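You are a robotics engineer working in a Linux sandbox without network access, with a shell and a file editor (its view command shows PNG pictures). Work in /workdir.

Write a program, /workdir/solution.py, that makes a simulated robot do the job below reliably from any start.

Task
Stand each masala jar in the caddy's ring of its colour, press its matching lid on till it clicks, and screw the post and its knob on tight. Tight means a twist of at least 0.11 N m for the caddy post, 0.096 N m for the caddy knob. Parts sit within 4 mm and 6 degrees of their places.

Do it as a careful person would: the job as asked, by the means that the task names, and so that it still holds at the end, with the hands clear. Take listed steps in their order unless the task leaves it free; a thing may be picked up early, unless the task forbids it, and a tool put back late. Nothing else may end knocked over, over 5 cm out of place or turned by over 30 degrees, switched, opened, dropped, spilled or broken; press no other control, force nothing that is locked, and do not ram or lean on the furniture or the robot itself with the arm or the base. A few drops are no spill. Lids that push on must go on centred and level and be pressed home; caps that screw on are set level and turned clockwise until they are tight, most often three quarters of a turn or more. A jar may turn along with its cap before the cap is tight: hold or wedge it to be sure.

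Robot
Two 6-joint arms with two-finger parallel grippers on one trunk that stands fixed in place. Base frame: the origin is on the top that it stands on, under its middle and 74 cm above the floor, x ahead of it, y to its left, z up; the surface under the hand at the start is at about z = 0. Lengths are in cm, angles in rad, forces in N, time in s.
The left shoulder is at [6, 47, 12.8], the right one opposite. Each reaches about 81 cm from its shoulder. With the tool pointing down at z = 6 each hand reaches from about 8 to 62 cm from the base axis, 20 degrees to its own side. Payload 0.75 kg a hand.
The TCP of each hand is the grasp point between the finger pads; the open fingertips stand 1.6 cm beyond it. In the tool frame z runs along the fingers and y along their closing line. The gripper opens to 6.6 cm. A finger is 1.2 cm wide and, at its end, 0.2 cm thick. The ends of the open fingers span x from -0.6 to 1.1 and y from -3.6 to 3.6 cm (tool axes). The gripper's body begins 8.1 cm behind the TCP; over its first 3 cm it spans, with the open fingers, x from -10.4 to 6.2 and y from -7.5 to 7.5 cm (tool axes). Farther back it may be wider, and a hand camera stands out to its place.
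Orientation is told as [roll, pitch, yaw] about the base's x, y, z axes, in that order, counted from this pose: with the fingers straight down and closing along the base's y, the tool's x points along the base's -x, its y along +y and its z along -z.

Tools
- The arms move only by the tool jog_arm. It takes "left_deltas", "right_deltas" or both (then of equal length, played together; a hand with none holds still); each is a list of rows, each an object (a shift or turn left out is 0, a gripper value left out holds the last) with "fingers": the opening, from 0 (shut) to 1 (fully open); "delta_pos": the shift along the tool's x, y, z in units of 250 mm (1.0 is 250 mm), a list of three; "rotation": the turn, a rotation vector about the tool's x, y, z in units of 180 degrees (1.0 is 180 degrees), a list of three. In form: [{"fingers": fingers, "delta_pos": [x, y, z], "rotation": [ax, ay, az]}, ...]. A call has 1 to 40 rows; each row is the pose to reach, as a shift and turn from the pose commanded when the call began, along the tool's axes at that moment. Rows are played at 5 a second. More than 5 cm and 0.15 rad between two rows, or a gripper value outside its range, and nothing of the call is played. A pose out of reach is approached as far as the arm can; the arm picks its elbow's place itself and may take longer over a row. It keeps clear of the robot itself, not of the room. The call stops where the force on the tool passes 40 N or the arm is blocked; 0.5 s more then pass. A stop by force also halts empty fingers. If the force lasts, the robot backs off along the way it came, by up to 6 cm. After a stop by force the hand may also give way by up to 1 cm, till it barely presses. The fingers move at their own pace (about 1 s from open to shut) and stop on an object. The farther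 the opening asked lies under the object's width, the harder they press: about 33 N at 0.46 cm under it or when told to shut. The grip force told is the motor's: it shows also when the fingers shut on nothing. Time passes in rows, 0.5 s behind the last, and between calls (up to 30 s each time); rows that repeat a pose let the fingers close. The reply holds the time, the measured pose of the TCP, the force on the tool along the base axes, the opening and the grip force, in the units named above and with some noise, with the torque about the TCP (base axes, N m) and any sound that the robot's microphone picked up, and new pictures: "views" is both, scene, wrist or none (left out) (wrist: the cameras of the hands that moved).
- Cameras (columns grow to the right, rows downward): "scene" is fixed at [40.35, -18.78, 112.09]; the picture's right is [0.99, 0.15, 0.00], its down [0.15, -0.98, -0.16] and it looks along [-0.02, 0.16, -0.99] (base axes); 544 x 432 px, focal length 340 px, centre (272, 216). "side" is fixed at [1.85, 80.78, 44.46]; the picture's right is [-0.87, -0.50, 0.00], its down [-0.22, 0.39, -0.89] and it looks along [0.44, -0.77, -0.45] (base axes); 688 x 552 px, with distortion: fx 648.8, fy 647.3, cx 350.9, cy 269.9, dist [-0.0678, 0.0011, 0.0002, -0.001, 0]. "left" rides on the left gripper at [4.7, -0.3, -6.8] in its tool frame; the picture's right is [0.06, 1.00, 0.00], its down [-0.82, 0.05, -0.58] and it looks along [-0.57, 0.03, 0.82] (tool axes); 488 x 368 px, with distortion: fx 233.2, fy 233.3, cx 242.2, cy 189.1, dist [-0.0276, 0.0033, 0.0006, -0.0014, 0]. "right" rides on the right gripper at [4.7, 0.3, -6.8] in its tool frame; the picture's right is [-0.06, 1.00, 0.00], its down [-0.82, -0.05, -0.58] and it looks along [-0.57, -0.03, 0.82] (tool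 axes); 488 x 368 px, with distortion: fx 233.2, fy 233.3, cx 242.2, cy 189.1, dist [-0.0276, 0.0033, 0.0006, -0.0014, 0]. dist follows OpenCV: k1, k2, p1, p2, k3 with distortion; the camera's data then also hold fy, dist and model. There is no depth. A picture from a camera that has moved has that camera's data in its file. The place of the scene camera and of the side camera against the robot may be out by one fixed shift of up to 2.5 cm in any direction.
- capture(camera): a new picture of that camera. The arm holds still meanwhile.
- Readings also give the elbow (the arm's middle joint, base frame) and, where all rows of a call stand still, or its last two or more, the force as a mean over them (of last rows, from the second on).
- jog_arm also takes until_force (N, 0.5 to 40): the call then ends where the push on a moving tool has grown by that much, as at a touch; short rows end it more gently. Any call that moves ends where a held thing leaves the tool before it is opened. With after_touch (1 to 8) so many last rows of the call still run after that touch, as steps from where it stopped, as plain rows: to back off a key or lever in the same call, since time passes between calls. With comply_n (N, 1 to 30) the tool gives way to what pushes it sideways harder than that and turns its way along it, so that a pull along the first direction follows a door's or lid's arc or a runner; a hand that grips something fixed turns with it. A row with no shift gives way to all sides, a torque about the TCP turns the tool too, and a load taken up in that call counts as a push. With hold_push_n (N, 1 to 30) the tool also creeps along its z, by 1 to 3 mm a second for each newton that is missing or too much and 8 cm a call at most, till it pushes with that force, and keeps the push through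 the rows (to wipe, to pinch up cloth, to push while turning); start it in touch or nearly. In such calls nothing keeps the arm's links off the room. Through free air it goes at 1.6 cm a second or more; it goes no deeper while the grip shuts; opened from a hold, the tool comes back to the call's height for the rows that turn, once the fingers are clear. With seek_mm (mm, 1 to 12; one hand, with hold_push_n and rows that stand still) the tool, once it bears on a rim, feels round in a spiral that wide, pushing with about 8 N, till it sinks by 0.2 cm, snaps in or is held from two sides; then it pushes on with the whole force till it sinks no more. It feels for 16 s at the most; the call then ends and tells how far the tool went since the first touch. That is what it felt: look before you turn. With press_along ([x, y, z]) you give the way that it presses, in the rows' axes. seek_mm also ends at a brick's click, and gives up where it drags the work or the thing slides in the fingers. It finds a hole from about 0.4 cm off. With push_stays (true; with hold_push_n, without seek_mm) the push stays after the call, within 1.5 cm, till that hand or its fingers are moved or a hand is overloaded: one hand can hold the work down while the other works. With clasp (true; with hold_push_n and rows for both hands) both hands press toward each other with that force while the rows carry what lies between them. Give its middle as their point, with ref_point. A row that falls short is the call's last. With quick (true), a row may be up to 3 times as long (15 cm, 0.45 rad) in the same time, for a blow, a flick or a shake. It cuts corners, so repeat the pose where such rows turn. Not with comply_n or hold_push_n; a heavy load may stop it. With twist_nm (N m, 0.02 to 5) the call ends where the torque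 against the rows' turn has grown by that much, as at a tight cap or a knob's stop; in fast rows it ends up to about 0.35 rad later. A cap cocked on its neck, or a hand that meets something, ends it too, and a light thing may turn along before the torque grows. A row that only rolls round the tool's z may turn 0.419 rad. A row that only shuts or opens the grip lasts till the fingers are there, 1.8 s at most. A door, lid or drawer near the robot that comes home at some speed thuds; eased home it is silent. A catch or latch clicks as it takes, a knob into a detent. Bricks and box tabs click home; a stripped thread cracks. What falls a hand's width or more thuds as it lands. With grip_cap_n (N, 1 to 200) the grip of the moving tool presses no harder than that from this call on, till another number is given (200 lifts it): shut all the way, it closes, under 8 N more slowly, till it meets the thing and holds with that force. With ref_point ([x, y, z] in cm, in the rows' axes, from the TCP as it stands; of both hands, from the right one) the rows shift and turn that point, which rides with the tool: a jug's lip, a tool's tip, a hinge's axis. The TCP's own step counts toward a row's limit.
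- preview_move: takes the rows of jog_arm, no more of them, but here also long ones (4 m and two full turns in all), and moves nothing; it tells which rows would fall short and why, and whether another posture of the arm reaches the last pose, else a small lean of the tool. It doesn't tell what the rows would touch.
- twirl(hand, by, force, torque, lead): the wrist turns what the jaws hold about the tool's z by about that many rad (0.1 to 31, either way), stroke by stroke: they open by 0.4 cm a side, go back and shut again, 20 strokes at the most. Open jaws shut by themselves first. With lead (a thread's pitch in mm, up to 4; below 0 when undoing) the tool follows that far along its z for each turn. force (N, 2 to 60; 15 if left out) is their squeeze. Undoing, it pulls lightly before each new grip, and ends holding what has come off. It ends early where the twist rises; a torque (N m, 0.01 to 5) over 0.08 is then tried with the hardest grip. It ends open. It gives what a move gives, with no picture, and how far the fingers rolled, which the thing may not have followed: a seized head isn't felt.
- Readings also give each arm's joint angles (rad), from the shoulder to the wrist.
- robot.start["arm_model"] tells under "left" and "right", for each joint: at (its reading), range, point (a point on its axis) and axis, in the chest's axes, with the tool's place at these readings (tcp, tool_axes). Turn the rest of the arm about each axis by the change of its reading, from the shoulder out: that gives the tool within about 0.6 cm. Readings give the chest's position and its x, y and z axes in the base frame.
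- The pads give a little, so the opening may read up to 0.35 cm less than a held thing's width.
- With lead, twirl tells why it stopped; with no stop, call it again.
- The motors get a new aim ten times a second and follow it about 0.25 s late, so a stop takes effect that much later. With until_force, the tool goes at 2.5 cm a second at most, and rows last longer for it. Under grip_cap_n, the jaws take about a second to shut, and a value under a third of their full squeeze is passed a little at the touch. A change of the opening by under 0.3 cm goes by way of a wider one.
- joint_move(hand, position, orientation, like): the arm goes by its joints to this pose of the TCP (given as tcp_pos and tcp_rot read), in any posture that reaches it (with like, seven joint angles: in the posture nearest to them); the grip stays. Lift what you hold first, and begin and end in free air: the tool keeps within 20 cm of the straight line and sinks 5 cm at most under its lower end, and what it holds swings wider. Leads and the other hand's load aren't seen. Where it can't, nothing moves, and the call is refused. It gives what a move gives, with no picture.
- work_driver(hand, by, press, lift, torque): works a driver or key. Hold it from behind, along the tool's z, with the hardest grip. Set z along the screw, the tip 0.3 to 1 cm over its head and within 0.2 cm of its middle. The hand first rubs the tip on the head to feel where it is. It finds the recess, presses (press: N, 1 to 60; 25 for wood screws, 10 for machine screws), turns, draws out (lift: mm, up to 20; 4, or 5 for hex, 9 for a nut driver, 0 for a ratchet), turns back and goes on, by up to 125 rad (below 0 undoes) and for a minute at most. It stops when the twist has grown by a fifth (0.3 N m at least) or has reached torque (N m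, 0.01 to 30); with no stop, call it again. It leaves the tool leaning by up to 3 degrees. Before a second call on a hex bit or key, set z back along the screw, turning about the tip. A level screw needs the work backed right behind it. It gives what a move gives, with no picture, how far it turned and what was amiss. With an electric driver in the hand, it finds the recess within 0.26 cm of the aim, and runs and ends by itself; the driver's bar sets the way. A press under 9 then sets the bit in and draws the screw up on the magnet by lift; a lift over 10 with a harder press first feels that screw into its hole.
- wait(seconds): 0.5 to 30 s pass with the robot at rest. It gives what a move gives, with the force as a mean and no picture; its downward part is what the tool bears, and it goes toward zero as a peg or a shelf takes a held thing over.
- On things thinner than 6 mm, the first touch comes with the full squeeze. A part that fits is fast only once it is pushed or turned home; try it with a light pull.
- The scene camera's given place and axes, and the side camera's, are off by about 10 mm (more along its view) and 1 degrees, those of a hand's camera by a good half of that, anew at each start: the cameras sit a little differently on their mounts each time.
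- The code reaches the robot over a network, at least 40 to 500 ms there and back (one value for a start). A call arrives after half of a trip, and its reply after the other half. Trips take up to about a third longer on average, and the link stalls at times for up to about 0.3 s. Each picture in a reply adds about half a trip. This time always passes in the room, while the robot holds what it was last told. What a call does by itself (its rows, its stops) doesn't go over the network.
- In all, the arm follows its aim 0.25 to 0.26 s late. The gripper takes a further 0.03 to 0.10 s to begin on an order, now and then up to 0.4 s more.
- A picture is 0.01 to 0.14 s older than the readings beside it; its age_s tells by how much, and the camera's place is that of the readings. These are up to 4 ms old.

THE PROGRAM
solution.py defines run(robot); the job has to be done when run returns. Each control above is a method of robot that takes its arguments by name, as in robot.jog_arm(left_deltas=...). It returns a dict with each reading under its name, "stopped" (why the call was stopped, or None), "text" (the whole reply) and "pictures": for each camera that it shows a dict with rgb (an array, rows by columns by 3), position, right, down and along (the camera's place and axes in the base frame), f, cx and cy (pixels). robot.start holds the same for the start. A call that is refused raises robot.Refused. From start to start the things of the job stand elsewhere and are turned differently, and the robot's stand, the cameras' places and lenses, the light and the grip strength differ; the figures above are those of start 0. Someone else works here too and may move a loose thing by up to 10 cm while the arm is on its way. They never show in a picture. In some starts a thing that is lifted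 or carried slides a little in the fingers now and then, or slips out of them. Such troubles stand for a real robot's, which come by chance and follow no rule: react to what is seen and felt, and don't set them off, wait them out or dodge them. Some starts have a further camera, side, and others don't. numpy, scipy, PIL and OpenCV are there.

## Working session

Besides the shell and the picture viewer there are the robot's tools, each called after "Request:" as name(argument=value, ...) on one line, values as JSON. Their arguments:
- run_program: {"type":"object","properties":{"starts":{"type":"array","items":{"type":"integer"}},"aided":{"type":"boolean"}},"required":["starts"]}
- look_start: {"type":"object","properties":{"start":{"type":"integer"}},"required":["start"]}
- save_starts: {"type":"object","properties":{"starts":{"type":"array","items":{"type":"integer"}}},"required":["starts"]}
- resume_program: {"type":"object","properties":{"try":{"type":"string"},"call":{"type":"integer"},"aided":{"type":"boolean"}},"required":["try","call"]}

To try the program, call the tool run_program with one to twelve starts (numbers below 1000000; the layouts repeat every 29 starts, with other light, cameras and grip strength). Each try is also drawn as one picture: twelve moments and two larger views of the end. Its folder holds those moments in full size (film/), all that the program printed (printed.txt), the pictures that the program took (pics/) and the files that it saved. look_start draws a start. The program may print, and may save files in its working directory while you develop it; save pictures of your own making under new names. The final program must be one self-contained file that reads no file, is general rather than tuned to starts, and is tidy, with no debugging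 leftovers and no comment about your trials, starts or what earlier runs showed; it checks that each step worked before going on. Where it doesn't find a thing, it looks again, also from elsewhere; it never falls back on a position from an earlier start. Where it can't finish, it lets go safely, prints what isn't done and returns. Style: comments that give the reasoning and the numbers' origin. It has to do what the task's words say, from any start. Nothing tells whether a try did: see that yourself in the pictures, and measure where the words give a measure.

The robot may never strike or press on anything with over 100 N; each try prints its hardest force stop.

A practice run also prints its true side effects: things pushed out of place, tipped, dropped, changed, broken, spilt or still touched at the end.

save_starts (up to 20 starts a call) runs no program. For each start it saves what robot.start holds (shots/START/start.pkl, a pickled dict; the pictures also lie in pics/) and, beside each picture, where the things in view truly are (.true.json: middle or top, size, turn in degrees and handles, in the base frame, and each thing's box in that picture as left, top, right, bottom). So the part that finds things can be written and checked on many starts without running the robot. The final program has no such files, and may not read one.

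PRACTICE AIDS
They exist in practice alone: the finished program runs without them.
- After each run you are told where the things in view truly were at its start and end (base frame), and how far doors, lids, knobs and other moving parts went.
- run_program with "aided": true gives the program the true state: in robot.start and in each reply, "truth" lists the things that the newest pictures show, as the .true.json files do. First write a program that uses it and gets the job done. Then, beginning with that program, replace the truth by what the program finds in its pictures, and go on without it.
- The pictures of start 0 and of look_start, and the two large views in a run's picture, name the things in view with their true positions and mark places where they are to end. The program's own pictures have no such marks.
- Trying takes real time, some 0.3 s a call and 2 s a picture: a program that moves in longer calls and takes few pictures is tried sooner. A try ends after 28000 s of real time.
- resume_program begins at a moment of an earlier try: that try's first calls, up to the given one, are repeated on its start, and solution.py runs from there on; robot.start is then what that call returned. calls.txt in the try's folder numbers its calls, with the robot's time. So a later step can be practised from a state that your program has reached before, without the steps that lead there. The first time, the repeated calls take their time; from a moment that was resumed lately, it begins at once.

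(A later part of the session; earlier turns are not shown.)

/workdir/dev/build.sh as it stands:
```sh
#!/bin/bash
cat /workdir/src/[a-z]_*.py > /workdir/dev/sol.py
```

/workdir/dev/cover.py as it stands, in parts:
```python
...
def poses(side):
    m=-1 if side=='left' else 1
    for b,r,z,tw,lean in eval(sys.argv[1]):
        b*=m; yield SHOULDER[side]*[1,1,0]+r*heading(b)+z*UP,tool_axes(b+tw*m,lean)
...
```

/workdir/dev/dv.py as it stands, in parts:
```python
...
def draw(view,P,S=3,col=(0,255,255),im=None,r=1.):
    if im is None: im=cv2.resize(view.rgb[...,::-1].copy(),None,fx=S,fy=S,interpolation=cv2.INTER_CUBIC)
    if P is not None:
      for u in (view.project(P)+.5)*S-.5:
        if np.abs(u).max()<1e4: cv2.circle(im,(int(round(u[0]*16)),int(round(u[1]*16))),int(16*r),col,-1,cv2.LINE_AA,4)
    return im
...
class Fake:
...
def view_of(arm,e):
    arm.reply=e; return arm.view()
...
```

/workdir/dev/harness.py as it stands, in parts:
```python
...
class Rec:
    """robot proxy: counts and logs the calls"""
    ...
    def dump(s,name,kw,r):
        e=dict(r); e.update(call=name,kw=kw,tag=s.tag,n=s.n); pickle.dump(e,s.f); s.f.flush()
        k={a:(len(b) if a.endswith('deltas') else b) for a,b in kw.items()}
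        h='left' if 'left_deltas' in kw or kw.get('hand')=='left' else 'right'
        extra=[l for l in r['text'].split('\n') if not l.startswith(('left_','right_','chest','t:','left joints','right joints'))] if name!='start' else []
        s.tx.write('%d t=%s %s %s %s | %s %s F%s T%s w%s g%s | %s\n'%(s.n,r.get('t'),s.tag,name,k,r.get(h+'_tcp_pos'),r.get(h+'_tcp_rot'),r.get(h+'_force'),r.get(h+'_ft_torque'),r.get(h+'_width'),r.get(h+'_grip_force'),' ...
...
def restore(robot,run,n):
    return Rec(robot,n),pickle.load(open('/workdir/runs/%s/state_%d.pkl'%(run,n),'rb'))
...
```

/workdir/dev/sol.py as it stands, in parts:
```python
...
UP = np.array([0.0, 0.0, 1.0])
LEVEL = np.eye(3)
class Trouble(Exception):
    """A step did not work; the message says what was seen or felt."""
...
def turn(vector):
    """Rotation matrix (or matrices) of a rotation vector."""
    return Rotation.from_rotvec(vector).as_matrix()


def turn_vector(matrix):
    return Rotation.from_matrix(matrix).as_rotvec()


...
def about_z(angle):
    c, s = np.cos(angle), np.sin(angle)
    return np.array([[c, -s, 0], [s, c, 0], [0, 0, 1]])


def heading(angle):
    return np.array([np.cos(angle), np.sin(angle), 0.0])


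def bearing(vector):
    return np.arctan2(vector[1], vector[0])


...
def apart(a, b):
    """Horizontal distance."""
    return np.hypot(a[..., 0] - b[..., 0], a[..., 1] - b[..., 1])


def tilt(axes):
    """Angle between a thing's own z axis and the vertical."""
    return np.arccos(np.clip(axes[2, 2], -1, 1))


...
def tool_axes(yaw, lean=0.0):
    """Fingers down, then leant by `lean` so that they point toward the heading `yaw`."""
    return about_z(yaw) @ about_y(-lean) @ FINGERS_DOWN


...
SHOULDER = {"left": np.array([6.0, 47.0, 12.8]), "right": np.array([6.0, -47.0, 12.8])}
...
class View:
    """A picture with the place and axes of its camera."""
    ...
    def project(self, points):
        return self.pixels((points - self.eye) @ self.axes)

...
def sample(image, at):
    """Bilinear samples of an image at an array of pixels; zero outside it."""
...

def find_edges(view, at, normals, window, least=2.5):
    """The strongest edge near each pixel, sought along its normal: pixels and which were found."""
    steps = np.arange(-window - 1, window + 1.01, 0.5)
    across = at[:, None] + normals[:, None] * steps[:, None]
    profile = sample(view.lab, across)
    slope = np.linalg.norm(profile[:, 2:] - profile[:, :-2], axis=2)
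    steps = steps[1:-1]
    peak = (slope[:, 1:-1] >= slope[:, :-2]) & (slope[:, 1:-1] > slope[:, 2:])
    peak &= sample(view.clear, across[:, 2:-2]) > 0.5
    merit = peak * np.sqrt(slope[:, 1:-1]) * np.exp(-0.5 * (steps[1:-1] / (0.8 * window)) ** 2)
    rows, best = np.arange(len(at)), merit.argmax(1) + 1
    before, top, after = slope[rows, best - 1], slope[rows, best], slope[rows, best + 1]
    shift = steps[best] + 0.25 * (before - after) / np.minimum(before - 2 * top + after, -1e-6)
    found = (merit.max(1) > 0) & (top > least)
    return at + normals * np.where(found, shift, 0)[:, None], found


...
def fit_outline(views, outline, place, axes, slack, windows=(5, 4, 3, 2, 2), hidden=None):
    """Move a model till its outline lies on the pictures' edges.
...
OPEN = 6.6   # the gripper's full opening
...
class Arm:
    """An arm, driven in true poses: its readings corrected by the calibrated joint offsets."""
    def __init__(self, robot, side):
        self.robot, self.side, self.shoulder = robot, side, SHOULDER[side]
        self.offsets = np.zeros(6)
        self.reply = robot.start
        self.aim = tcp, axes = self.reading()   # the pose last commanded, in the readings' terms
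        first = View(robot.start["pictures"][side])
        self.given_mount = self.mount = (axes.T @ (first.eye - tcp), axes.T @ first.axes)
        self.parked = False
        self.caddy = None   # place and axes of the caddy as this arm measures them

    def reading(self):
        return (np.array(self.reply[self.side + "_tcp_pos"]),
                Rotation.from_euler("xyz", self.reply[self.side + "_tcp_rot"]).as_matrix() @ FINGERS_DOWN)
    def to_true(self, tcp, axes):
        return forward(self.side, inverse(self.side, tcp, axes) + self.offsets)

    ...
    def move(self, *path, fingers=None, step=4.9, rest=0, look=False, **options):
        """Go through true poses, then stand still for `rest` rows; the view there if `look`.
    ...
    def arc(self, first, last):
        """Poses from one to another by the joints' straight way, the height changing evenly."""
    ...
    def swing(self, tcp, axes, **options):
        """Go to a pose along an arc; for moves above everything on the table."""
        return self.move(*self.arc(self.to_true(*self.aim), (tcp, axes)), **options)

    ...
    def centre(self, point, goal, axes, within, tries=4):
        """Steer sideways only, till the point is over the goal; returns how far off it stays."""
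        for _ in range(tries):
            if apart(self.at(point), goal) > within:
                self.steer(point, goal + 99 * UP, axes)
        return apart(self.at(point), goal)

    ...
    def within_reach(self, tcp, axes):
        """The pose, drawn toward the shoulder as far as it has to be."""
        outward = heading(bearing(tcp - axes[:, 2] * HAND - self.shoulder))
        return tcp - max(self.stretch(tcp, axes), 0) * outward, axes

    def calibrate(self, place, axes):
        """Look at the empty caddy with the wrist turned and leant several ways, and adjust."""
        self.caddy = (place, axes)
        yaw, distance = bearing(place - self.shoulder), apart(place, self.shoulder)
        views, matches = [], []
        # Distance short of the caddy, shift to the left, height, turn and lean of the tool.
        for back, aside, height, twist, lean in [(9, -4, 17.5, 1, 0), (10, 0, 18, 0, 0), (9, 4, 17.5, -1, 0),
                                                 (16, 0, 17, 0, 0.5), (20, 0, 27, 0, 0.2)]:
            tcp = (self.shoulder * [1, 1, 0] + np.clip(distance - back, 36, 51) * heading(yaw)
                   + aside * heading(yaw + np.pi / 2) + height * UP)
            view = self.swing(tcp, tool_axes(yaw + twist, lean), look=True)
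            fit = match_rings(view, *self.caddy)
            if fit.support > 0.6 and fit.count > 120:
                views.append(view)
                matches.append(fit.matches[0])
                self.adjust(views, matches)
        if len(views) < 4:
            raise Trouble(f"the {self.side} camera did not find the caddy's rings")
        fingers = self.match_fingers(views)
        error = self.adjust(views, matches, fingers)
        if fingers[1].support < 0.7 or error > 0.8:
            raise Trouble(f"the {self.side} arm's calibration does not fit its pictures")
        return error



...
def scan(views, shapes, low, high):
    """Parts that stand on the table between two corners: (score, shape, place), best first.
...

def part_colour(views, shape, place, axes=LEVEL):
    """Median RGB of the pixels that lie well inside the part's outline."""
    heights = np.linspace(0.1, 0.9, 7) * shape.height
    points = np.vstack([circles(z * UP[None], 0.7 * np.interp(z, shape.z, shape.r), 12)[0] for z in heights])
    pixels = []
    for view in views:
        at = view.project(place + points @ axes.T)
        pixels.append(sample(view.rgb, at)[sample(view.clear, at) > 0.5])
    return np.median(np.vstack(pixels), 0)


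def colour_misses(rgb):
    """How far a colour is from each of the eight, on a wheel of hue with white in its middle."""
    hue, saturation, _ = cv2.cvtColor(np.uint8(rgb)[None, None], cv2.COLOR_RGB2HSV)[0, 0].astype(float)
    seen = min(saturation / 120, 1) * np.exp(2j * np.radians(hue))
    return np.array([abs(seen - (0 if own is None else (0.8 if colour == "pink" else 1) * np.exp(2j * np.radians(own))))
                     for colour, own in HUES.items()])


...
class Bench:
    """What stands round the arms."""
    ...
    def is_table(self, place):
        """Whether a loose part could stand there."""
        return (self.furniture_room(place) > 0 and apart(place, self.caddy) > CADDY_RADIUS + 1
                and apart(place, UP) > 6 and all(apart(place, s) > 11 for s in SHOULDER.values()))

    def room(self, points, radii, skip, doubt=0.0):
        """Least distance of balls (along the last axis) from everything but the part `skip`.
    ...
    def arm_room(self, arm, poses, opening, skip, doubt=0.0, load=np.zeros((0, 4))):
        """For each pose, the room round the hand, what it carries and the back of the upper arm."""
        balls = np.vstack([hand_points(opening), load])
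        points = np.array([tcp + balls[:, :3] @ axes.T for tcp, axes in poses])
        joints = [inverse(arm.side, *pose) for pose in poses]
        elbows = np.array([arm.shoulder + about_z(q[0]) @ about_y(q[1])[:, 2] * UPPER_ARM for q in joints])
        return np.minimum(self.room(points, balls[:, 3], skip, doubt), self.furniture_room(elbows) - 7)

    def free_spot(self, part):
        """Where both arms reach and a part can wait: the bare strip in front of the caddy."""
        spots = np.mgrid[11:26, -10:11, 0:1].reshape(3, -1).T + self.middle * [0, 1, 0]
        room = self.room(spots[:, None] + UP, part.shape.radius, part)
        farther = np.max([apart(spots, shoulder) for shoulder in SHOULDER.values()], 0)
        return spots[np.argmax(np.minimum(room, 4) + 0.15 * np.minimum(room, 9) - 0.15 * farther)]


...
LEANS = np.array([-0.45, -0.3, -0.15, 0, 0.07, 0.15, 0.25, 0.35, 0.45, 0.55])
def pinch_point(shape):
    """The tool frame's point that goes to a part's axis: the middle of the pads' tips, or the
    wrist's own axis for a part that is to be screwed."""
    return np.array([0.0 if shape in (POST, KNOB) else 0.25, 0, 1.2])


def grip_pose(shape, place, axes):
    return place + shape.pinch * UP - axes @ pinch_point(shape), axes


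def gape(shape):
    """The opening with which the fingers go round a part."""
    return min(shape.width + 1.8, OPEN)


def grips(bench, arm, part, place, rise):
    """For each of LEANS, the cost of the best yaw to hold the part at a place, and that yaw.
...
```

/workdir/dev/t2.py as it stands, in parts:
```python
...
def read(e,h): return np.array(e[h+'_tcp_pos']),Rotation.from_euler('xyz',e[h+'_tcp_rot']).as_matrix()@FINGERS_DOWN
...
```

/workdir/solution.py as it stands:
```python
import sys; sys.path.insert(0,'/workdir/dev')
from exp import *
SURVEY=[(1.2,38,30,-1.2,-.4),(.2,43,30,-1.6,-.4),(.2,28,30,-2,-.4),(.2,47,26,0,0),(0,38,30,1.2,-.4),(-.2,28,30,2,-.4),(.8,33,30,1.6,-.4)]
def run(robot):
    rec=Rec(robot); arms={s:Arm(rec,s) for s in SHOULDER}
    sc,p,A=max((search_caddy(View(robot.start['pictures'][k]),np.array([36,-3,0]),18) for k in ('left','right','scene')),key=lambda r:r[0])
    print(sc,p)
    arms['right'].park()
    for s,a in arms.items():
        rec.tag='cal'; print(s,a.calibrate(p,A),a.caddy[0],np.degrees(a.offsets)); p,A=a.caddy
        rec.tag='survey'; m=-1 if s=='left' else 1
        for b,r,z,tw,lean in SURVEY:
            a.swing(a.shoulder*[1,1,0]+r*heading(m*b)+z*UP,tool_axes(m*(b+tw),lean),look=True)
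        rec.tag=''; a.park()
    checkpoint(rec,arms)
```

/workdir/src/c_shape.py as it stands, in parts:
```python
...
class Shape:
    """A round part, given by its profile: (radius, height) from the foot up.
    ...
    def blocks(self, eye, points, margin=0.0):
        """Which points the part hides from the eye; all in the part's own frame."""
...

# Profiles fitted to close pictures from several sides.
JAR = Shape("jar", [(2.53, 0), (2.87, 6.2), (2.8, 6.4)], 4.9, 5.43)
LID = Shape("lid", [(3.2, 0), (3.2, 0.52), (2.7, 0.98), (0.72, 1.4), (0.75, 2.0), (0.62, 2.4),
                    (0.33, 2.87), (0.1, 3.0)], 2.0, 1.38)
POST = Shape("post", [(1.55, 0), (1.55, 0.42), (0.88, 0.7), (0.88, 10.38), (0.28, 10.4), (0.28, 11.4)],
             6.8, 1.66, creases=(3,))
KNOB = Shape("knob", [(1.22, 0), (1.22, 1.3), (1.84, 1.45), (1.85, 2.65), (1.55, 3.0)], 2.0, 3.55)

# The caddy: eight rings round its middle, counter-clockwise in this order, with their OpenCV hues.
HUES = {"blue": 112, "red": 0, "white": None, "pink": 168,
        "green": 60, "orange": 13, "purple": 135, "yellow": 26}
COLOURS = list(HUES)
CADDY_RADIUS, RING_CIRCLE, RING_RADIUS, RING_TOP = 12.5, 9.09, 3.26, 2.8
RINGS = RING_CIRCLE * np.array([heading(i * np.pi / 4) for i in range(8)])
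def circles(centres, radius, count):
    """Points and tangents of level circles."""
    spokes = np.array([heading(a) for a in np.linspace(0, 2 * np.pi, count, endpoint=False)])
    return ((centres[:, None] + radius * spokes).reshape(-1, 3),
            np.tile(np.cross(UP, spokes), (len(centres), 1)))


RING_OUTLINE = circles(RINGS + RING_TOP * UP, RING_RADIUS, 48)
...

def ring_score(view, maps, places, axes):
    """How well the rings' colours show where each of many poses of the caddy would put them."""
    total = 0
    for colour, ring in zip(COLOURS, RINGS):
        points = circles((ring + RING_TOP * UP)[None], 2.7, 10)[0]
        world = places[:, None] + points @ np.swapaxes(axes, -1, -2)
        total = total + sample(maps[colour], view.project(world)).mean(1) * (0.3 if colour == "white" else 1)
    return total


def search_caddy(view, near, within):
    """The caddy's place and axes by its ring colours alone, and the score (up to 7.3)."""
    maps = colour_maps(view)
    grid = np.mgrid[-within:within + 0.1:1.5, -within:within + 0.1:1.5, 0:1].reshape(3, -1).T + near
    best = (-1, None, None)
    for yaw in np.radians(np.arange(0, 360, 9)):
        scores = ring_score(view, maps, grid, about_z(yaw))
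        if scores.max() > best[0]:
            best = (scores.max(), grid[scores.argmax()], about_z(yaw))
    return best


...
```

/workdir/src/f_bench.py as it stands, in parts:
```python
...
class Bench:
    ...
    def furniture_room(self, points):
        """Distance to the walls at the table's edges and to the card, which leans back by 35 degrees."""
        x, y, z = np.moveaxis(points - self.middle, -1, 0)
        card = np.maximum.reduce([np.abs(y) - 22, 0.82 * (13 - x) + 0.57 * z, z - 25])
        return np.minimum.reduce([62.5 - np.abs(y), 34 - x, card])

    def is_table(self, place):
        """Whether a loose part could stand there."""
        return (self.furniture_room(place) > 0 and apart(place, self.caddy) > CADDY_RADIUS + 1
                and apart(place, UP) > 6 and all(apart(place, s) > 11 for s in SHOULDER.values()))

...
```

```bash
cd /workdir; cat runs/010_start0/solution.py | tail -32; cut -c1-150 runs/010_start0/printed.txt | head -40
```

```text
import sys; sys.path.insert(0,'/workdir/dev')
from exp import *
def run(robot):
    rec,(arms,rel,c)=restore(robot,'009_start0',79); L,R=arms['left'],arms['right']; L.robot=R.robot=rec; a=L
    def foot(): p,B=a.pose; return p+B@rel[0]-c
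    def say(t): print(t,'foot',foot(),'q6 %.2f'%inverse('left',*a.reading())[5],'F',a.reply.get('left_mean force',a.reply['left_force']),'T',a.reply['left_ft_torque'],'w',a.opening,a.reply['stopped'] or '',[l for l in a.reply['text'].split('\n') if 'heard' in l] or '')
    a.shift(.8*UP)
    def roll(by,dz=0,**k):
        t,A=a.to_true(*a.aim); n=int(abs(by)/.3)+1
        return a.move(*[(t+dz*UP*i/n,A@about_z(by*i/n)) for i in range(1,n+1)],**k)
    v=roll(-2.6,look=True); rel=inhand(rec,a,POST,v,rel); say('back')
    A=a.pose[1]; print('over',a.settle(*tool_for(rel,c+3.7*UP,A),(.05,.05,.2),6,rel[0]))
    checkpoint(rec,(arms,rel,c))
    for i in range(3):
        a.shift(-.3*UP,step=.3); say('down')
    for i in range(13):
        roll(.4,-.12); say('roll')
    v=a.move(look=True); inhand(rec,a,POST,v,rel)
    checkpoint(rec,(arms,rel,c))
 held shift [-0.121 -0.075 -0.004] tilt [0.494 1.547] sup 0.86 [0.007 0.012 0.042 0.002 0.001 0.   ] w 1.65 None [37.734  3.936  4.162]
back foot [-0.023 -0.449  4.174] q6 -2.56 F [-4.78, 5.85, -3.25] T [-0.12, -0.05, 0.01] w 1.65  
over [ 0.017 -0.021  0.061]
checkpoint 86 
down foot [ 0.076 -0.087  3.586] q6 -2.56 F [7.6, -9.5, 1.0] T [0.14, 0.02, 0.02] w 1.65  
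down foot [ 0.045 -0.055  3.354] q6 -2.56 F [6.8, -9.2, -0.5] T [0.11, 0.04, 0.0] w 1.65  
down foot [ 0.086 -0.094  3.233] q6 -2.56 F [6.4, -8.5, 2.5] T [0.15, 0.05, 0.01] w 1.65  
roll foot [-0.027 -0.154  3.238] q6 -2.17 F [5.8, -8.1, 2.4] T [0.1, 0.1, -0.02] w 1.65  
roll foot [-0.091 -0.15   3.247] q6 -1.77 F [4.6, -7.5, 1.9] T [0.18, 0.06, 0.01] w 1.65  
roll foot [-0.046 -0.148  3.216] q6 -1.38 F [1.2, -2.6, -0.7] T [-0.08, 0.0, 0.0] w 1.65  
roll foot [-0.034 -0.118  3.215] q6 -0.97 F [4.4, -6.2, 2.6] T [0.05, 0.08, 0.02] w 1.65  
roll foot [ 0.028 -0.15   3.213] q6 -0.57 F [3.4, -6.3, 3.2] T [0.18, 0.11, -0.01] w 1.65  
roll foot [ 0.087 -0.037  3.165] q6 -0.17 F [0.2, -0.2, -0.9] T [0.11, -0.03, -0.01] w 1.65  
roll foot [ 0.103 -0.117  2.813] q6 0.23 F [0.5, -0.1, -1.4] T [-0.11, -0.14, 0.03] w 1.65  
roll foot [ 0.056 -0.069  2.696] q6 0.63 F [-1.0, 1.9, -3.6] T [-0.15, -0.21, -0.03] w 1.65  
roll foot [ 0.032 -0.062  2.648] q6 1.03 F [3.3, -4.9, 0.3] T [0.0, 0.05, 0.01] w 1.65  
roll foot [ 0.054 -0.081  2.469] q6 1.43 F [1.6, -4.4, -1.1] T [0.04, 0.09, -0.01] w 1.65  
roll foot [ 0.023 -0.081  2.48 ] q6 1.83 F [-0.2, -0.5, -0.8] T [0.08, 0.16, 0.0] w 1.65  
roll foot [ 0.093 -0.224  2.337] q6 2.23 F [0.9, -0.9, -1.8] T [-0.06, -0.1, 0.04] w 1.65  
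roll foot [ 0.081 -0.243  2.325] q6 2.63 F [2.7, -3.7, 4.4] T [0.08, 0.05, 0.04] w 1.65  
 held shift [-0.17  -0.215  0.018] tilt [ 0.216 -0.752] sup 0.72 [0.012 0.009 0.045 0.001 0.002 0.   ] w 1.65 None [37.761  4.404  2.29 ]
checkpoint 103 
```

```bash
cd /workdir; python3 - <<'EOF'
s=open('src/c_shape.py').read()
s=s.replace('''
# The caddy: eight''','''HUB = Shape("hub", [(1.95, 0), (1.62, 0.73), (0.28, 0.75), (0.28, 2.0)], 0, 0, creases=(1,))

# The caddy: eight''')
s=s.replace("CADDY_RADIUS, RING_CIRCLE, RING_RADIUS, RING_TOP = 12.5, 9.09, 3.26, 2.8","CADDY_RADIUS, CADDY_FLOOR, RING_CIRCLE, RING_RADIUS, RING_TOP = 12.5, 1.0, 9.09, 3.26, 2.8")
s=s.replace('''def ring_score(view, maps, places, axes):
    """How well the rings' colours show where each of many poses of the caddy would put them."""
    total = 0
    for colour, ring in zip(COLOURS, RINGS):
        points = circles((ring + RING_TOP * UP)[None], 2.7, 10)[0]''','''def ring_score(view, maps, places, axes, tops=(RING_TOP,) * 8):
    """How well the rings' colours show where each of many poses of the caddy would put them.

    tops are the heights of the rings, or of the jars or lids that fill them.
    """
    total = 0
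    for colour, ring, top in zip(COLOURS, RINGS, tops):
        points = circles((ring + top * UP)[None], 2.7, 10)[0]''')
s=s.replace("def search_caddy(view, near, within):","def search_caddy(view, near, within, tops=(RING_TOP,) * 8):").replace("ring_score(view, maps, grid, about_z(yaw))","ring_score(view, maps, grid, about_z(yaw), tops)")
open('src/c_shape.py','w').write(s)
s=open('src/d_arm.py').read()
s=s.replace("""        return error
""","""        self.white = seen_colour(views, self.caddy[0] + circles(
            (RINGS[COLOURS.index("white")] + RING_TOP * UP)[None], 2.0, 24)[0] @ self.caddy[1].T)
""")
s=s.replace("        self.parked = False\n","        self.parked = False\n        self.white = None   # what white looks like to its camera\n        self.load = None    # the part in its fingers,\n        self.foot = self.load_axes = None   # and that part's foot and axes in the tool frame\n")
open('src/d_arm.py','w').write(s)
s=open('src/b_view.py').read()
s=s.replace('''def find_edges(''','''def seen_colour(views, points):
    """Median RGB at some points of the room."""
    pixels = []
    for view in views:
        at = view.project(points)
        pixels.append(sample(view.rgb, at)[sample(view.clear, at) > 0.5])
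    return np.median(np.vstack(pixels), 0) if sum(map(len, pixels)) else np.ones(3)


def find_edges(''')
open('src/b_view.py','w').write(s)
s=open('src/e_find.py').read()
a=s.index('def part_colour')
s=s[:a]+'''def colour_misses(views, white, shape, place, axes=LEVEL):
    """How far a part's colour is from each of the eight, on a wheel of hue with white in its middle."""
    inside = np.vstack([circles(z * UP[None], 0.7 * np.interp(z, shape.z, shape.r), 12)[0]
                        for z in np.linspace(0.1, 0.9, 7) * shape.height])
    rgb = seen_colour(views, place + inside @ axes.T) / white
    hue, saturation, _ = cv2.cvtColor(np.float32(rgb / rgb.max())[None, None], cv2.COLOR_RGB2HSV)[0, 0]
    wheel = [0 if own is None else (0.8 if colour == "pink" else 1) * np.exp(2j * np.radians(own))
             for colour, own in HUES.items()]
    return np.abs(min(saturation / 0.47, 1) * np.exp(1j * np.radians(hue)) - np.array(wheel))
'''
open('src/e_find.py','w').write(s)
EOF
cat > src/g_job.py <<'EOF'


# ---------------------------------------------------------------- looking for things

# Poses from which an arm's camera covers its half of the table: bearing from the shoulder (toward
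# the middle), distance, height, turn and lean of the tool.  The elbow stays clear of the walls.
OVERVIEW = [(1.2, 38, 30, -1.2, -0.4), (0.2, 43, 30, -1.6, -0.4), (0.2, 28, 30, -2, -0.4), (0.2, 47, 26, 0, 0),
            (0, 38, 30, 1.2, -0.4), (-0.2, 28, 30, 2, -0.4), (0.8, 33, 30, 1.6, -0.4)]

# For each shape: the height of its seat above what it is mounted on (caddy, jar, caddy, post),
# how far above the seat it first touches, and the height of its foot when carried over the caddy.
SEATS = {JAR: (1.2, 1.6, 9.8), LID: (5.9, 0.5, 12.2), POST: (1.94, 1.15, 12.2), KNOB: (10.4, 1.0, 16.0)}


class Job:
    def __init__(self, robot):
        self.robot, self.bench = robot, None
        self.arms = [Arm(robot, side) for side in SHOULDER]

    def get_ready(self):
        """Find the caddy, calibrate each arm on it and find the parts."""
        _, place, axes = max((search_caddy(View(self.robot.start["pictures"][camera]), np.array([36, 0, 0]), 21)
                              for camera in ("left", "right", "scene")), key=lambda found: found[0])
        self.arms[1].swing(*self.parking(self.arms[1]))
        finds = []
        for arm in self.arms:
            arm.calibrate(place, axes)
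            place, axes = arm.caddy
            self.bench = self.bench or Bench(place)
            finds += self.overview(arm)
            arm.swing(*self.parking(arm))
            arm.parked = True
        self.allot(finds, self.bench.parts)

    def overview(self, arm, nudge=0.0):
        """What stands on this arm's half of the table: score, shape, place and colour misses."""
        inward, views = -np.sign(arm.shoulder[1]), []
        for direction, distance, height, twist, lean in OVERVIEW:
            yaw = inward * (direction + 0.2 * nudge)
            pose = arm.within_reach(arm.shoulder * [1, 1, 0] + (distance + 5 * nudge) * heading(yaw) + height * UP,
                                    tool_axes(yaw + inward * twist, lean))
            views.append(arm.swing(*pose, look=True) if views or not self.bench.parts[0].name or arm.pose[0][2] > 20
                         else self.travel(arm, *pose, look=True))
        sides = sorted([8 * inward, self.bench.middle[1] - 63 * inward])
        return [(score, shape, place, colour_misses(views, arm.white, shape, place))
                for score, shape, place in scan(views, list(SEATS), (3, sides[0]), (70, sides[1]))
                if score > 0.45 and self.bench.is_table(place)]

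    def allot(self, finds, parts):
        """Share out the finds among the parts by shape and colour, each find once."""
        finds = [find for find in finds
                 if not any(other[0] > find[0] and apart(other[2], find[2]) < 3 for other in finds)]
        costs = np.zeros((len(parts), len(finds) + len(parts)))   # a part may also stay unfound
        for i, part in enumerate(parts):
            for j, (score, shape, _, misses) in enumerate(finds):
                miss = misses[COLOURS.index(part.colour)] if part.colour else 0
                fits = shape is part.shape and (not part.colour or miss < misses.min() + 0.25)
                costs[i, j] = 0.5 * miss - score if fits else 1
        for i, j in zip(*linear_sum_assignment(costs)):
            if j < len(finds):
                parts[i].place, parts[i].axes = finds[j][2], LEVEL

    def search(self, part):
        """Look over the whole table for a part, if need be a second time from other poses."""
        last = self.bench.middle if part.place is None else part.place
        part.place = None
        for nudge in (0, 1):
            for arm in sorted(self.arms, key=lambda arm: apart(arm.shoulder, last)):
                self.use(arm)
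                self.allot(self.overview(arm, nudge), [p for p in self.bench.parts if p.seat is None])
                if part.place is not None:
                    return
        raise Trouble(f"the {part.name} is not to be seen on the table")

    def spot(self, arm, part, view):
        """Measure a loose part in a close view, wherever it stands within 13 cm of its last place."""
        others = [p.place for p in self.bench.parts if p is not part and p.place is not None]
        for score, _, place in scan([view], [part.shape], part.place - 13, part.place + 13)[:6]:
            if score < 0.35 or any(apart(place, other) < 2.5 for other in others):
                continue
            fit = fit_outline([view], part.shape.outline, place, LEVEL, [0.5, 0.5, 0.3, 0, 0, 0], (6, 5, 4, 3, 2, 2))
            misses = colour_misses([view], arm.white, part.shape, fit.place)
            if fit.support > 0.5 and (not part.colour or misses[COLOURS.index(part.colour)] < misses.min() + 0.2):
                part.place, part.axes = fit.place, LEVEL
                return True
        return False

    def mounted(self, arm):
        """Shape, place and axes of all that stands in the caddy, as this arm measures them."""
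        place, axes = arm.caddy
        return [(part.shape, place + axes @ part.seat, axes) for part in self.bench.parts if part.seat is not None]

    @staticmethod
    def hiding(things):
        """A test of which points some things hide from an eye."""
        def hidden(eye, points):
            covered = np.zeros(len(points), bool)
            for shape, place, axes in things:
                covered |= shape.blocks(axes.T @ (eye - place), (points - place) @ axes, 0.1)
            return covered
        return hidden

    def measure_caddy(self, arm, view, slack, in_front=()):
        """Fit the caddy with all that is mounted in it to a view, and keep its pose if it fits."""
        place, axes = arm.caddy
        things = self.mounted(arm)
        pieces = [(place + RING_OUTLINE[0] @ axes.T, RING_OUTLINE[1] @ axes.T, None)]
        for thing in things:
            points, tangents = thing[0].outline(axes.T @ (view.eye - thing[1]), 0.4)
            pieces.append((thing[1] + points @ axes.T, tangents @ axes.T, thing))
        outline = []
        for points, tangents, own in pieces:
            shown = ~self.hiding([t for t in [*things, *in_front] if t is not own])(view.eye, points)
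            outline.append(np.hstack([(points[shown] - place) @ axes, tangents[shown] @ axes]))
        outline = np.hsplit(np.vstack(outline), 2)
        fit = fit_outline([view], lambda eye: outline, place, axes, [slack, slack, slack / 2, 0, 0, slack / 15],
                          (12, 10, 8, 6, 4, 3, 2, 2) if slack > 0.2 else (4, 3, 2, 2))
        if fit.support > 0.45 and fit.count > 30:
            arm.caddy = fit.place, fit.axes
        return fit

    def measure_load(self, arm, view):
        """See how the part sits in the fingers now; it may have slid."""
        shape = arm.load.shape
        if abs(arm.opening - shape.width) > 0.5:
            raise Trouble(f"the {arm.load.name} is not in the fingers, which read {arm.opening} cm")
        fits = []
        for slid in (0, 0.6, 1.2):
            fits.append(fit_outline([view], shape.outline, view.tcp + view.tool @ arm.foot - slid * UP,
                                    view.tool @ arm.load_axes, [0.3, 0.3, 0.3, 0.1, 0.1, 0],
                                    (12, 10, 8, 6, 5, 4, 3, 2, 2)))
            if fits[-1].support > 0.65:
                break
        fit = max(fits, key=lambda fit: fit.support)
        if fit.support > 0.4:
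            arm.foot, arm.load_axes = view.tool.T @ (fit.place - view.tcp), view.tool.T @ fit.axes
        return shape, view.tcp + view.tool @ arm.foot, view.tool @ arm.load_axes

    # ------------------------------------------------------------ moving

    @staticmethod
    def parking(arm):
        return arm.shoulder * [1, 1, 0] + [30, 0, 23], tool_axes(0)

    def use(self, arm):
        """Get the other arm out of this one's way (both, for None)."""
        for other in self.arms:
            if other is not arm and not other.parked:
                self.travel(other, *self.parking(other))
            other.parked = other is not arm

    def travel(self, arm, tcp, axes, **options):
        """Go up, across and down, no higher than the things on the way demand."""
        ends = [arm.to_true(*arm.aim), (tcp, axes)]
        load = np.zeros((0, 4))
        if arm.load:
            rim = circles(np.zeros((1, 3)), arm.load.shape.radius, 8)[0]
            load = np.c_[arm.foot + rim @ arm.load_axes.T, np.zeros(8)]

        def at_height(end, height):
            return arm.within_reach(end[0] * [1, 1, 0] + height * UP, end[1])

        routes = []
        for height in max(ends[0][0][2], tcp[2]) + np.arange(0, 15, 1.5):
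            first, last = (at_height(end, height) for end in ends)
            route = [first, *arm.arc(first, last)]
            # 2.5 cm of doubt cover the gaps between rows and the places known only roughly.
            routes.append((self.bench.arm_room(arm, route, OPEN, arm.load, 2.5, load).min(), height, route))
            if routes[-1][0] > 2:
                break
        _, height, route = max(routes, key=lambda r: min(r[0], 2) - 0.05 * r[1])
        up, down = ([at_height(end, (height + end[0][2]) / 2)] * (height - end[0][2] > 5) for end in ends)
        # The arm follows late and cuts corners, so it stays a row longer in each.
        return arm.move(*up, route[0], *route, route[-1], *down, (tcp, axes), **options)

    @staticmethod
    def upright(arm, axes):
        """The tool axes nearest to these in which the held part stands upright."""
        return turn(np.cross(axes @ arm.load_axes[:, 2], UP)) @ axes

    # ------------------------------------------------------------ picking up and putting down

    def seat_of(self, part):
        """Where the part's foot belongs, in the caddy's frame."""
        if part.shape is JAR:
            below = RINGS[COLOURS.index(part.colour)]
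        elif part.shape is POST:
            below = np.zeros(3)
        else:
            below = self.bench.part(JAR if part.shape is LID else POST, part.colour).seat
        return below + SEATS[part.shape][0] * UP

    def goal_of(self, arm, part):
        return arm.caddy[0] + arm.caddy[1] @ self.seat_of(part)

    def seat_grips(self, arm, part):
        _, entry, carried = SEATS[part.shape]
        goal = self.goal_of(arm, part)
        if part.shape in (JAR, LID):
            return grips(self.bench, arm, part, goal, carried - 1.5 - goal[2])
        costs, yaws = grips(self.bench, arm, part, goal, entry + 0.5)
        return costs + 40 * np.abs(LEANS), yaws   # a leaning wrist is bad at screwing

    def plan(self, part):
        """The arm, lean and two yaws for the part's next trip, and the waiting spot if it has to
        change hands or grip on the way.  A part keeps its lean from one end of a trip to the other."""
        spot = self.bench.free_spot(part)
        picks, seats, waits = ([find(arm) for arm in self.arms] for find in (
            lambda arm: grips(self.bench, arm, part, part.place, 6), lambda arm: self.seat_grips(arm, part),
            lambda arm: grips(self.bench, arm, part, spot, 6)))
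        second_trip = 2 + min((wait[0] + seat[0]).min() for wait, seat in zip(waits, seats))
        plans = []
        for arm, pick, seat, wait in zip(self.arms, picks, seats, waits):
            for end, extra, place in [(seat, 0, None), (wait, second_trip, spot)]:
                costs = pick[0] + end[0] + extra
                k = costs.argmin()
                plans.append((costs[k], arm, LEANS[k], pick[1][k], end[1][k], place))
        best = min(plans, key=lambda plan: plan[0])
        if best[0] > 30:
            raise Trouble(f"no hand can get at the {part.name} and its seat")
        return best[1:]

    def pick(self, arm, part, axes):
        """Grip a part.  Returns False if it stands elsewhere than planned for."""
        shape, planned = part.shape, part.place
        over = shape.height - shape.pinch + 1.4   # lifts the fingertips 1 cm above the part
        tcp, _ = grip_pose(shape, part.place, axes)
        view = self.travel(arm, *arm.within_reach(tcp + over * UP - 6 * axes[:, 2], axes), fingers=OPEN, look=True)
        if not self.spot(arm, part, view):
            view = self.travel(arm, *arm.within_reach(tcp + 12 * UP - 10 * axes[:, 2], axes), look=True)
            if not self.spot(arm, part, view):
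                self.search(part)
            return False
        if apart(part.place, planned) > 3:
            return False
        point = pinch_point(shape)
        arm.move(arm.within_reach(*grip_pose(shape, part.place + (over + 1.5) * UP, axes)), fingers=gape(shape))
        view = arm.steer(point, part.place + (shape.pinch + over) * UP, axes, look=True)
        fit = fit_outline([view], shape.outline, part.place, LEVEL, [0.2, 0.2, 0.1, 0, 0, 0], (8, 6, 4, 3, 2, 2))
        if fit.support < 0.4:
            return False
        part.place = fit.place
        goal = part.place + shape.pinch * UP
        arm.centre(point, goal, axes, 0.3)
        arm.steer(point, goal + 0.6 * UP, axes)
        arm.steer(point, goal, axes)
        if arm.at(point)[2] > goal[2] + 0.2:
            arm.steer(point, goal, axes)
        arm.centre(point, goal, axes, 0.15, 2)
        arm.move(fingers=0)
        if abs(arm.opening - shape.width) > 0.4:
            raise Trouble(f"the fingers shut to {arm.opening} cm, which is not the {part.name}'s width")
        tcp, axes = arm.pose
        arm.load, arm.foot, arm.load_axes = part, axes.T @ (part.place - tcp) * [1, 0, 1], axes.T
        return True

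    def let_go(self, arm):
        """Open, draw the fingers clear of the part and look at it."""
        part, shape = arm.load, arm.load.shape
        part.place, part.axes = arm.at(arm.foot), LEVEL
        arm.move(fingers=gape(shape))
        arm.load = None
        tcp, axes = arm.pose[0], arm.to_true(*arm.aim)[1]
        clear = tcp + (shape.height - shape.pinch + 2.5) * UP
        return arm.move(arm.within_reach(clear, axes), arm.within_reach(clear - 4 * axes[:, 2], axes), look=True)

    def put_down(self, arm, spot, axes):
        """Stand the held part on the table."""
        part = arm.load
        self.measure_load(arm, self.travel(arm, spot + 3 * UP - axes @ arm.foot, axes, look=True))
        axes = self.upright(arm, axes)
        for gap in (1.0, 0.2, -0.15):
            arm.steer(arm.foot, arm.at(arm.foot) * [1, 1, 0] + gap * UP, axes)
        self.spot(arm, part, self.let_go(arm))

    # ------------------------------------------------------------ mounting

    def bring_over(self, arm, axes):
        """Carry the held part to just above its seat; returns the seat's place and the tool's axes."""
        part = arm.load
        _, entry, carried = SEATS[part.shape]
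        goal = self.goal_of(arm, part)
        # Stop first where the camera sees the caddy on both sides of the load: its clear band
        # lies about 10 degrees ahead of the fingers' direction.
        tcp = goal * [1, 1, 0] + carried * UP - axes @ arm.foot
        ahead, eye, ray = np.cross(axes[:, 1], UP), tcp + axes @ arm.mount[0], axes @ [-0.17, 0, 0.98]
        tcp += ahead * (ahead @ (0.6 * goal + 0.4 * arm.caddy[0] - eye + ray * (eye[2] - 5) / ray[2]))
        if part.shape in (POST, KNOB):
            tcp += 3.5 * axes[:, 1] * np.sign(axes[:, 1] @ (arm.shoulder - goal))   # uncovers the stud
        view = self.travel(arm, *arm.within_reach(tcp, axes), look=True)
        load = self.measure_load(arm, view)
        if self.measure_caddy(arm, view, 0.4, [load]).support < 0.45:
            raise Trouble("the caddy is not where it was")
        goal = self.goal_of(arm, part)
        if part.shape in (POST, KNOB):
            shape, foot = (HUB, CADDY_FLOOR - SEATS[POST][0]) if part.shape is POST else (POST, -SEATS[KNOB][0])
            others = [thing for thing in self.mounted(arm) if thing[0] is not shape]
            fit = fit_outline([view], shape.outline, goal + foot * UP, LEVEL, [0.15, 0.15, 0.03, 0, 0, 0],
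                              (4, 3, 2, 2), self.hiding([*others, load]))
            if fit.support > 0.5:
                goal = np.r_[fit.place[:2], goal[2]]
        axes = self.upright(arm, axes)
        arm.move(*(arm.within_reach(goal * [1, 1, 0] + height * UP - axes @ arm.foot, axes)
                   for height in np.linspace(carried, goal[2] + entry + 1.8, 4)[[0, 0, 1, 2, 3]]))
        self.measure_load(arm, arm.steer(arm.foot, goal + (entry + 0.9) * UP, axes, look=True))
        axes = self.upright(arm, axes)
        arm.steer(arm.foot, goal + (entry + 0.35) * UP, axes)
        arm.centre(arm.foot, goal, axes, 0.06 if part.shape in (POST, KNOB) else 0.1)
        return goal, axes

    def stand_jar(self, arm, goal, axes):
        for gap in (0.8, 0, -0.1):
            if arm.at(arm.foot)[2] > goal[2] + gap + 0.15:
                arm.steer(arm.foot, goal + gap * UP, axes)
        if arm.at(arm.foot)[2] > goal[2] + 0.6:
            raise Trouble(f"the {arm.load.name} rests on its ring's rim")

    def press_lid(self, arm, goal, axes):
        """Press in steps of some newtons till the click is heard."""
        arm.steer(arm.foot, goal + 0.15 * UP, axes)
        for _ in range(7):
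            if "snap" in arm.reply["text"] or "click" in arm.reply["text"]:
                return
            arm.steer(arm.foot, np.r_[goal[:2], arm.at(arm.foot)[2] - 0.35], axes)
        raise Trouble(f"the {arm.load.name} did not click")

    def roll(self, arm, angle, sink=0.0, **options):
        """Turn the tool clockwise about the vertical through the held part's foot."""
        tcp, axes = arm.to_true(*arm.aim)
        foot = tcp + axes @ arm.foot
        shares = np.linspace(0, 1, int(abs(angle) / 0.147) + 2)[1:]
        return arm.move(*((foot - share * sink * UP - about_z(-share * angle) @ axes @ arm.foot,
                           about_z(-share * angle) @ axes) for share in shares), **options)

    def find_thread(self, arm, goal, axes):
        """Lower the part onto its stud.  The hole is found within 1 mm only; a part that rests on
        the stud's tip slides in when it is turned to and fro under a light push."""
        entry = SEATS[arm.load.shape][1]
        arm.steer(arm.foot, goal + (entry - 0.1) * UP, axes)
        arm.steer(arm.foot, goal + (entry - 0.75) * UP, axes)
        for k in range(14):
            if arm.at(arm.foot)[2] < goal[2] + entry - 0.45:
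                return
            angle = 0.5 if k % 2 else -0.5
            self.roll(arm, angle, 0.1 * (k < 3))
            axes = about_z(-angle) @ axes
            arm.centre(arm.foot, goal + 0.05 * np.sqrt(k) * heading(2.4 * k), axes, 0.03, 1)
        raise Trouble(f"the {arm.load.name} did not find its stud")

    def screw(self, arm, goal, axes):
        raise NotImplementedError

    def check_seat(self, arm, part, view):
        """Measure the part against the caddy, and count it as mounted if it sits as the task asks."""
        self.measure_caddy(arm, view, 0.3, [(part.shape, part.place, LEVEL)])
        others = [thing for thing in self.mounted(arm) if apart(thing[1], part.place) > 3]
        fit = fit_outline([view], part.shape.outline, part.place, LEVEL, [0.2, 0.2, 0.2, 0.05, 0.05, 0],
                          (8, 6, 5, 4, 3, 2, 2), self.hiding(others))
        part.place, part.axes = fit.place, fit.axes
        seat = arm.caddy[1].T @ (fit.place - arm.caddy[0])
        miss = seat - self.seat_of(part)
        if fit.support < 0.4 or np.linalg.norm(miss) > 0.4 or tilt(fit.axes) > np.radians(5):
            raise Trouble(f"the {part.name} sits {np.linalg.norm(miss):.1f} cm and "
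                          f"{np.degrees(tilt(fit.axes)):.0f} degrees off")
        part.seat = seat - miss[2] * UP   # its height is better known from what it rests on

    def trip(self, part):
        """Take a part to its seat, or to where the next trip can take it from."""
        if part.place is None:
            self.search(part)
        arm, lean, pick_yaw, end_yaw, spot = self.plan(part)
        self.use(arm)
        if not self.pick(arm, part, tool_axes(pick_yaw, lean)):
            return
        if spot is not None:
            return self.put_down(arm, spot, tool_axes(end_yaw, lean))
        goal, axes = self.bring_over(arm, tool_axes(end_yaw, lean))
        if part.shape is JAR:
            self.stand_jar(arm, goal, axes)
        elif part.shape is LID:
            self.press_lid(arm, goal, axes)
        else:
            self.find_thread(arm, goal, axes)
            self.screw(arm, goal, axes)
        self.check_seat(arm, part, self.let_go(arm))

    def order(self):
        """Jars, lids, post, knob.  The rings that are hardest to reach come first, while a
        leaning hand still has room."""
        place, axes = self.arms[0].caddy
        colours = sorted(COLOURS, key=lambda colour: -min(
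            apart(place + axes @ RINGS[COLOURS.index(colour)], shoulder) for shoulder in SHOULDER.values()))
        return ([self.bench.part(shape, colour) for shape in (JAR, LID) for colour in colours]
                + [self.bench.part(POST), self.bench.part(KNOB)])
EOF
dev/build.sh; cat > dev/watch.py <<'EOF'
"""Development wrappers: log calls, fits and steps, draw overlays, write checkpoints."""
from harness import *
import sol, traceback
from sol import *
from dv import draw
STATE={}
def log(*a): print(*a,file=STATE['f'],flush=True)
def truth_of(part,p):
    T=[t for t in STATE['rec'].truth or [] if t['name'].endswith(part.shape.name)]
    if not T: return ''
    t=min(T,key=lambda t:apart(np.array(t['centre']),p)); return 'true %s tilt %s'%(t['centre'],t['tilt'])
def install(rec):
    STATE['rec']=rec; STATE['f']=open('detail.txt','w')
    if STATE.get('done'): return
    STATE['done']=True
    fo=sol.fit_outline
    def fit(views,outline,place,axes,slack,*a,**k):
        f=fo(views,outline,place,axes,slack,*a,**k); who=sys._getframe(1).f_code.co_name
        if who not in('match_rings','match_fingers'):
            n=STATE['rec'].n; log('  [%d] fit %s: d %s turn %s sup %.2f n %d sd %s'%(n,who,f.place-place,np.degrees(turn_vector(f.axes@np.array(axes).T)),f.support,f.count,(10*f.spread[:3])))
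            v=views[0]; P=f.place+outline(f.axes.T@(v.eye-f.place))[0]@f.axes.T
            key=(n,id(v)); im=STATE['im'] if STATE.get('key')==key else None
            im=draw(v,P,2,(0,255,255) if who!='measure_caddy' else (255,255,0),im); STATE['key'],STATE['im']=key,im
            os.makedirs('ov',exist_ok=True); cv2.imwrite('ov/%03d.jpg'%n,im)
        return f
    sol.fit_outline=fit
    st=sol.Arm.steer
    def steer(self,point,goal,axes,**k):
        r=st(self,point,goal,axes,**k); m=self.at(point)-goal
        if m[2]<-50: m[2]+=99
        u=heading(bearing(goal-self.shoulder)); h=[l for l in self.reply['text'].split('\n') if 'heard' in l]
        log('  [%d] steer r %.2f t %.2f z %.2f ang %.3f F %s'%(STATE['rec'].n,m@u,m@np.cross(UP,u),m[2],np.linalg.norm(turn_vector(axes@self.pose[1].T)),self.reply[self.side+'_force']),*h)
        return r
    sol.Arm.steer=steer
    def wrapm(name):
        f=getattr(sol.Job,name)
        def g(self,*a,**k):
            rec=STATE['rec']; rec.tag=name
            log('[%d t=%s] %s'%(rec.n,max(x.reply['t'] for x in self.arms),name),*[getattr(x,'name',getattr(x,'side','')) for x in a])
            if name=='trip': pickle.dump(self,open('state_%d.pkl'%rec.n,'wb'))
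            try: r=f(self,*a,**k)
            except Trouble as e:
                log('  TROUBLE in',name,e); raise
            if name=='plan': log('  plan',r[0].side,'lean %.2f yaws %.2f %.2f'%r[1:4],'from',a[0].place,'wait',r[4])
            if name=='pick' and r: log('  width',a[0].opening,'grip',a[0].reply[a[0].side+'_grip_force'])
            if name=='check_seat': log('  seat off',a[1].seat-self.seat_of(a[1]),'tilt %.1f'%np.degrees(tilt(a[1].axes)),truth_of(a[1],a[1].place))
            return r
        setattr(sol.Job,name,g)
    for n in ('trip','plan','pick','put_down','bring_over','stand_jar','press_lid','find_thread','screw','check_seat','search','recover','find_caddy'):
        if hasattr(sol.Job,n): wrapm(n)
sol.Shape.__reduce__=lambda s:(shape_named,(s.name,))
def shape_named(n): return getattr(sol,n.upper())
def resume(robot,run,n):
    rec,job=restore(robot,run,n); job.robot=rec
    for a in job.arms: a.robot=rec
    install(rec); return rec,job
EOF
cat > solution.py <<'EOF'
import sys; sys.path.insert(0,'/workdir/dev')
from watch import *
def run(robot):
    rec=Rec(robot); install(rec); job=Job(rec); job.get_ready()
    print([p.name for p in job.bench.parts if p.place is None])
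    for part in job.order()[:16]:
        for k in range(4):
            if part.seat is None: job.trip(part)
        print(part.name,part.seat is not None,rec.n)
    pickle.dump(job,open('state_%d.pkl'%rec.n,'wb'))
EOF
python3 - <<'EOF'
import sys; sys.path.insert(0,'/workdir/dev')
from watch import *
from dv import calibrated,view_of,Fake
import time
# offline check of allot + plan on logged surveys
for run in ['015_start1','015_start8','015_start13','015_start19','015_start22']:
    L=load(run); job=Job(Fake(L[0])); job.arms=pickle.load(open('/workdir/runs/%s/state_27.pkl'%run,'rb')); job.arms=list(job.arms.values()); job.bench=Bench(job.arms[0].caddy[0]); finds=[]
    for arm in job.arms:
        C=[view_of(arm,e) for e in L if e['tag']=='cal' and arm.side in e['pictures']]
        arm.white=seen_colour(C,arm.caddy[0]+circles((RINGS[2]+RING_TOP*UP)[None],2.,24)[0]@arm.caddy[1].T)
        V=[view_of(arm,e) for e in L if e['tag']=='survey' and arm.side in e['pictures']]
        finds+=[(s,sh,p,colour_misses(V,arm.white,sh,p)) for s,sh,p in scan(V,list(SEATS),*(([3,-8],[70,66]) if arm.side=='left' else ([3,-72],[70,8]))) if s>.45 and job.bench.is_table(p)]
    job.allot(finds,job.bench.parts); t0=time.time()
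    print(run,'colour margins',sorted(round(float(np.diff(np.sort(f[3])[:2])[0]),2) for f in finds if f[1] in(JAR,LID))[:4]); o=[]
    for part in job.order():
        for k in range(2):
            arm,lean,y0,y1,spot=job.plan(part); o.append('%s %s %.2f%s'%(part.name if k==0 else '+',arm.side[0],lean,'' if spot is None else ' wait(%d,%d)'%tuple(spot[:2])))
            if spot is None: break
            part.place=spot
        part.place=job.goal_of(arm,part); part.seat=job.seat_of(part)
    print('; '.join(o),'%.0fs'%(time.time()-t0))
EOF
```

```text
015_start1 colour margins [0.24, 0.32, 0.37, 0.38]
blue jar r 0.15; red jar r 0.35; yellow jar l 0.00 wait(13,0); + r 0.00; green jar l 0.00; white jar l 0.00; pink jar r 0.07; purple jar l 0.00 wait(13,0); + r 0.00; orange jar r 0.07; blue lid l -0.45; red lid l 0.00; yellow lid r 0.00; green lid r 0.00; white lid r 0.25; pink lid l 0.00; purple lid r -0.45; orange lid l 0.25; post l 0.00; knob r 0.00 9s
015_start8 colour margins [0.31, 0.33, 0.38, 0.4]
blue jar r 0.45; yellow jar l 0.45; red jar r 0.00 wait(15,0); + l 0.00; purple jar l 0.35; orange jar r 0.00; green jar l 0.00; white jar l 0.00; pink jar r 0.35; blue lid l 0.25; yellow lid r -0.45; red lid l 0.00; purple lid r 0.00; orange lid l 0.07; green lid r 0.07; white lid r 0.00 wait(15,0); + l 0.00; pink lid l 0.00; post l 0.00; knob r 0.00 wait(15,0); + l 0.00 9s
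015_start13 colour margins [0.33, 0.34, 0.34, 0.36]
blue jar r 0.25; red jar r 0.45; yellow jar l 0.00 wait(14,0); + r 0.00; green jar l 0.00; white jar l 0.00; pink jar r 0.15; purple jar l 0.00 wait(14,0); + r 0.00; orange jar r 0.00; blue lid l 0.25; red lid l 0.00; yellow lid r -0.45; green lid r -0.30; white lid r 0.35; pink lid l -0.45; purple lid r 0.00; orange lid l 0.25; post l 0.00; knob r -0.15 wait(14,0); + r 0.00 9s
015_start19 colour margins [0.32, 0.34, 0.35, 0.4]Traceback (most recent call last):
  File "<stdin>", line 17, in <module>
  File "/workdir/dev/sol.py", line 1015, in plan
    raise Trouble(f"no hand can get at the {part.name} and its seat")
sol.Trouble: no hand can get at the pink lid and its seat
```

```bash
cd /workdir; python3 - <<'EOF'
s=open('src/f_bench.py').read()
s=s.replace('''"""Distance to the walls at the table's edges and to the card, which leans back by 35 degrees."""''','''"""Distance to the walls at the table's right and back edges, and to the instruction card,
        which leans back by 35 degrees."""''')
s=s.replace("return np.minimum.reduce([62.5 - np.abs(y), 34 - x, card])","return np.minimum.reduce([62.5 + y, 34 - x, card])")
s=s.replace("return (self.furniture_room(place) > 0 and","return (self.furniture_room(place) > 0 and place[1] < self.middle[1] + 63 and")
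open('src/f_bench.py','w').write(s)
s=open('src/g_job.py').read()
s=s.replace("""            views.append(arm.swing(*pose, look=True) if views or not self.bench.parts[0].name or arm.pose[0][2] > 20
                         else self.travel(arm, *pose, look=True))""","""            views.append(arm.swing(*pose, look=True) if views else self.travel(arm, *pose, fingers=OPEN, look=True))""")
open('src/g_job.py','w').write(s)
EOF
dev/build.sh
```

```text
(no output)
```

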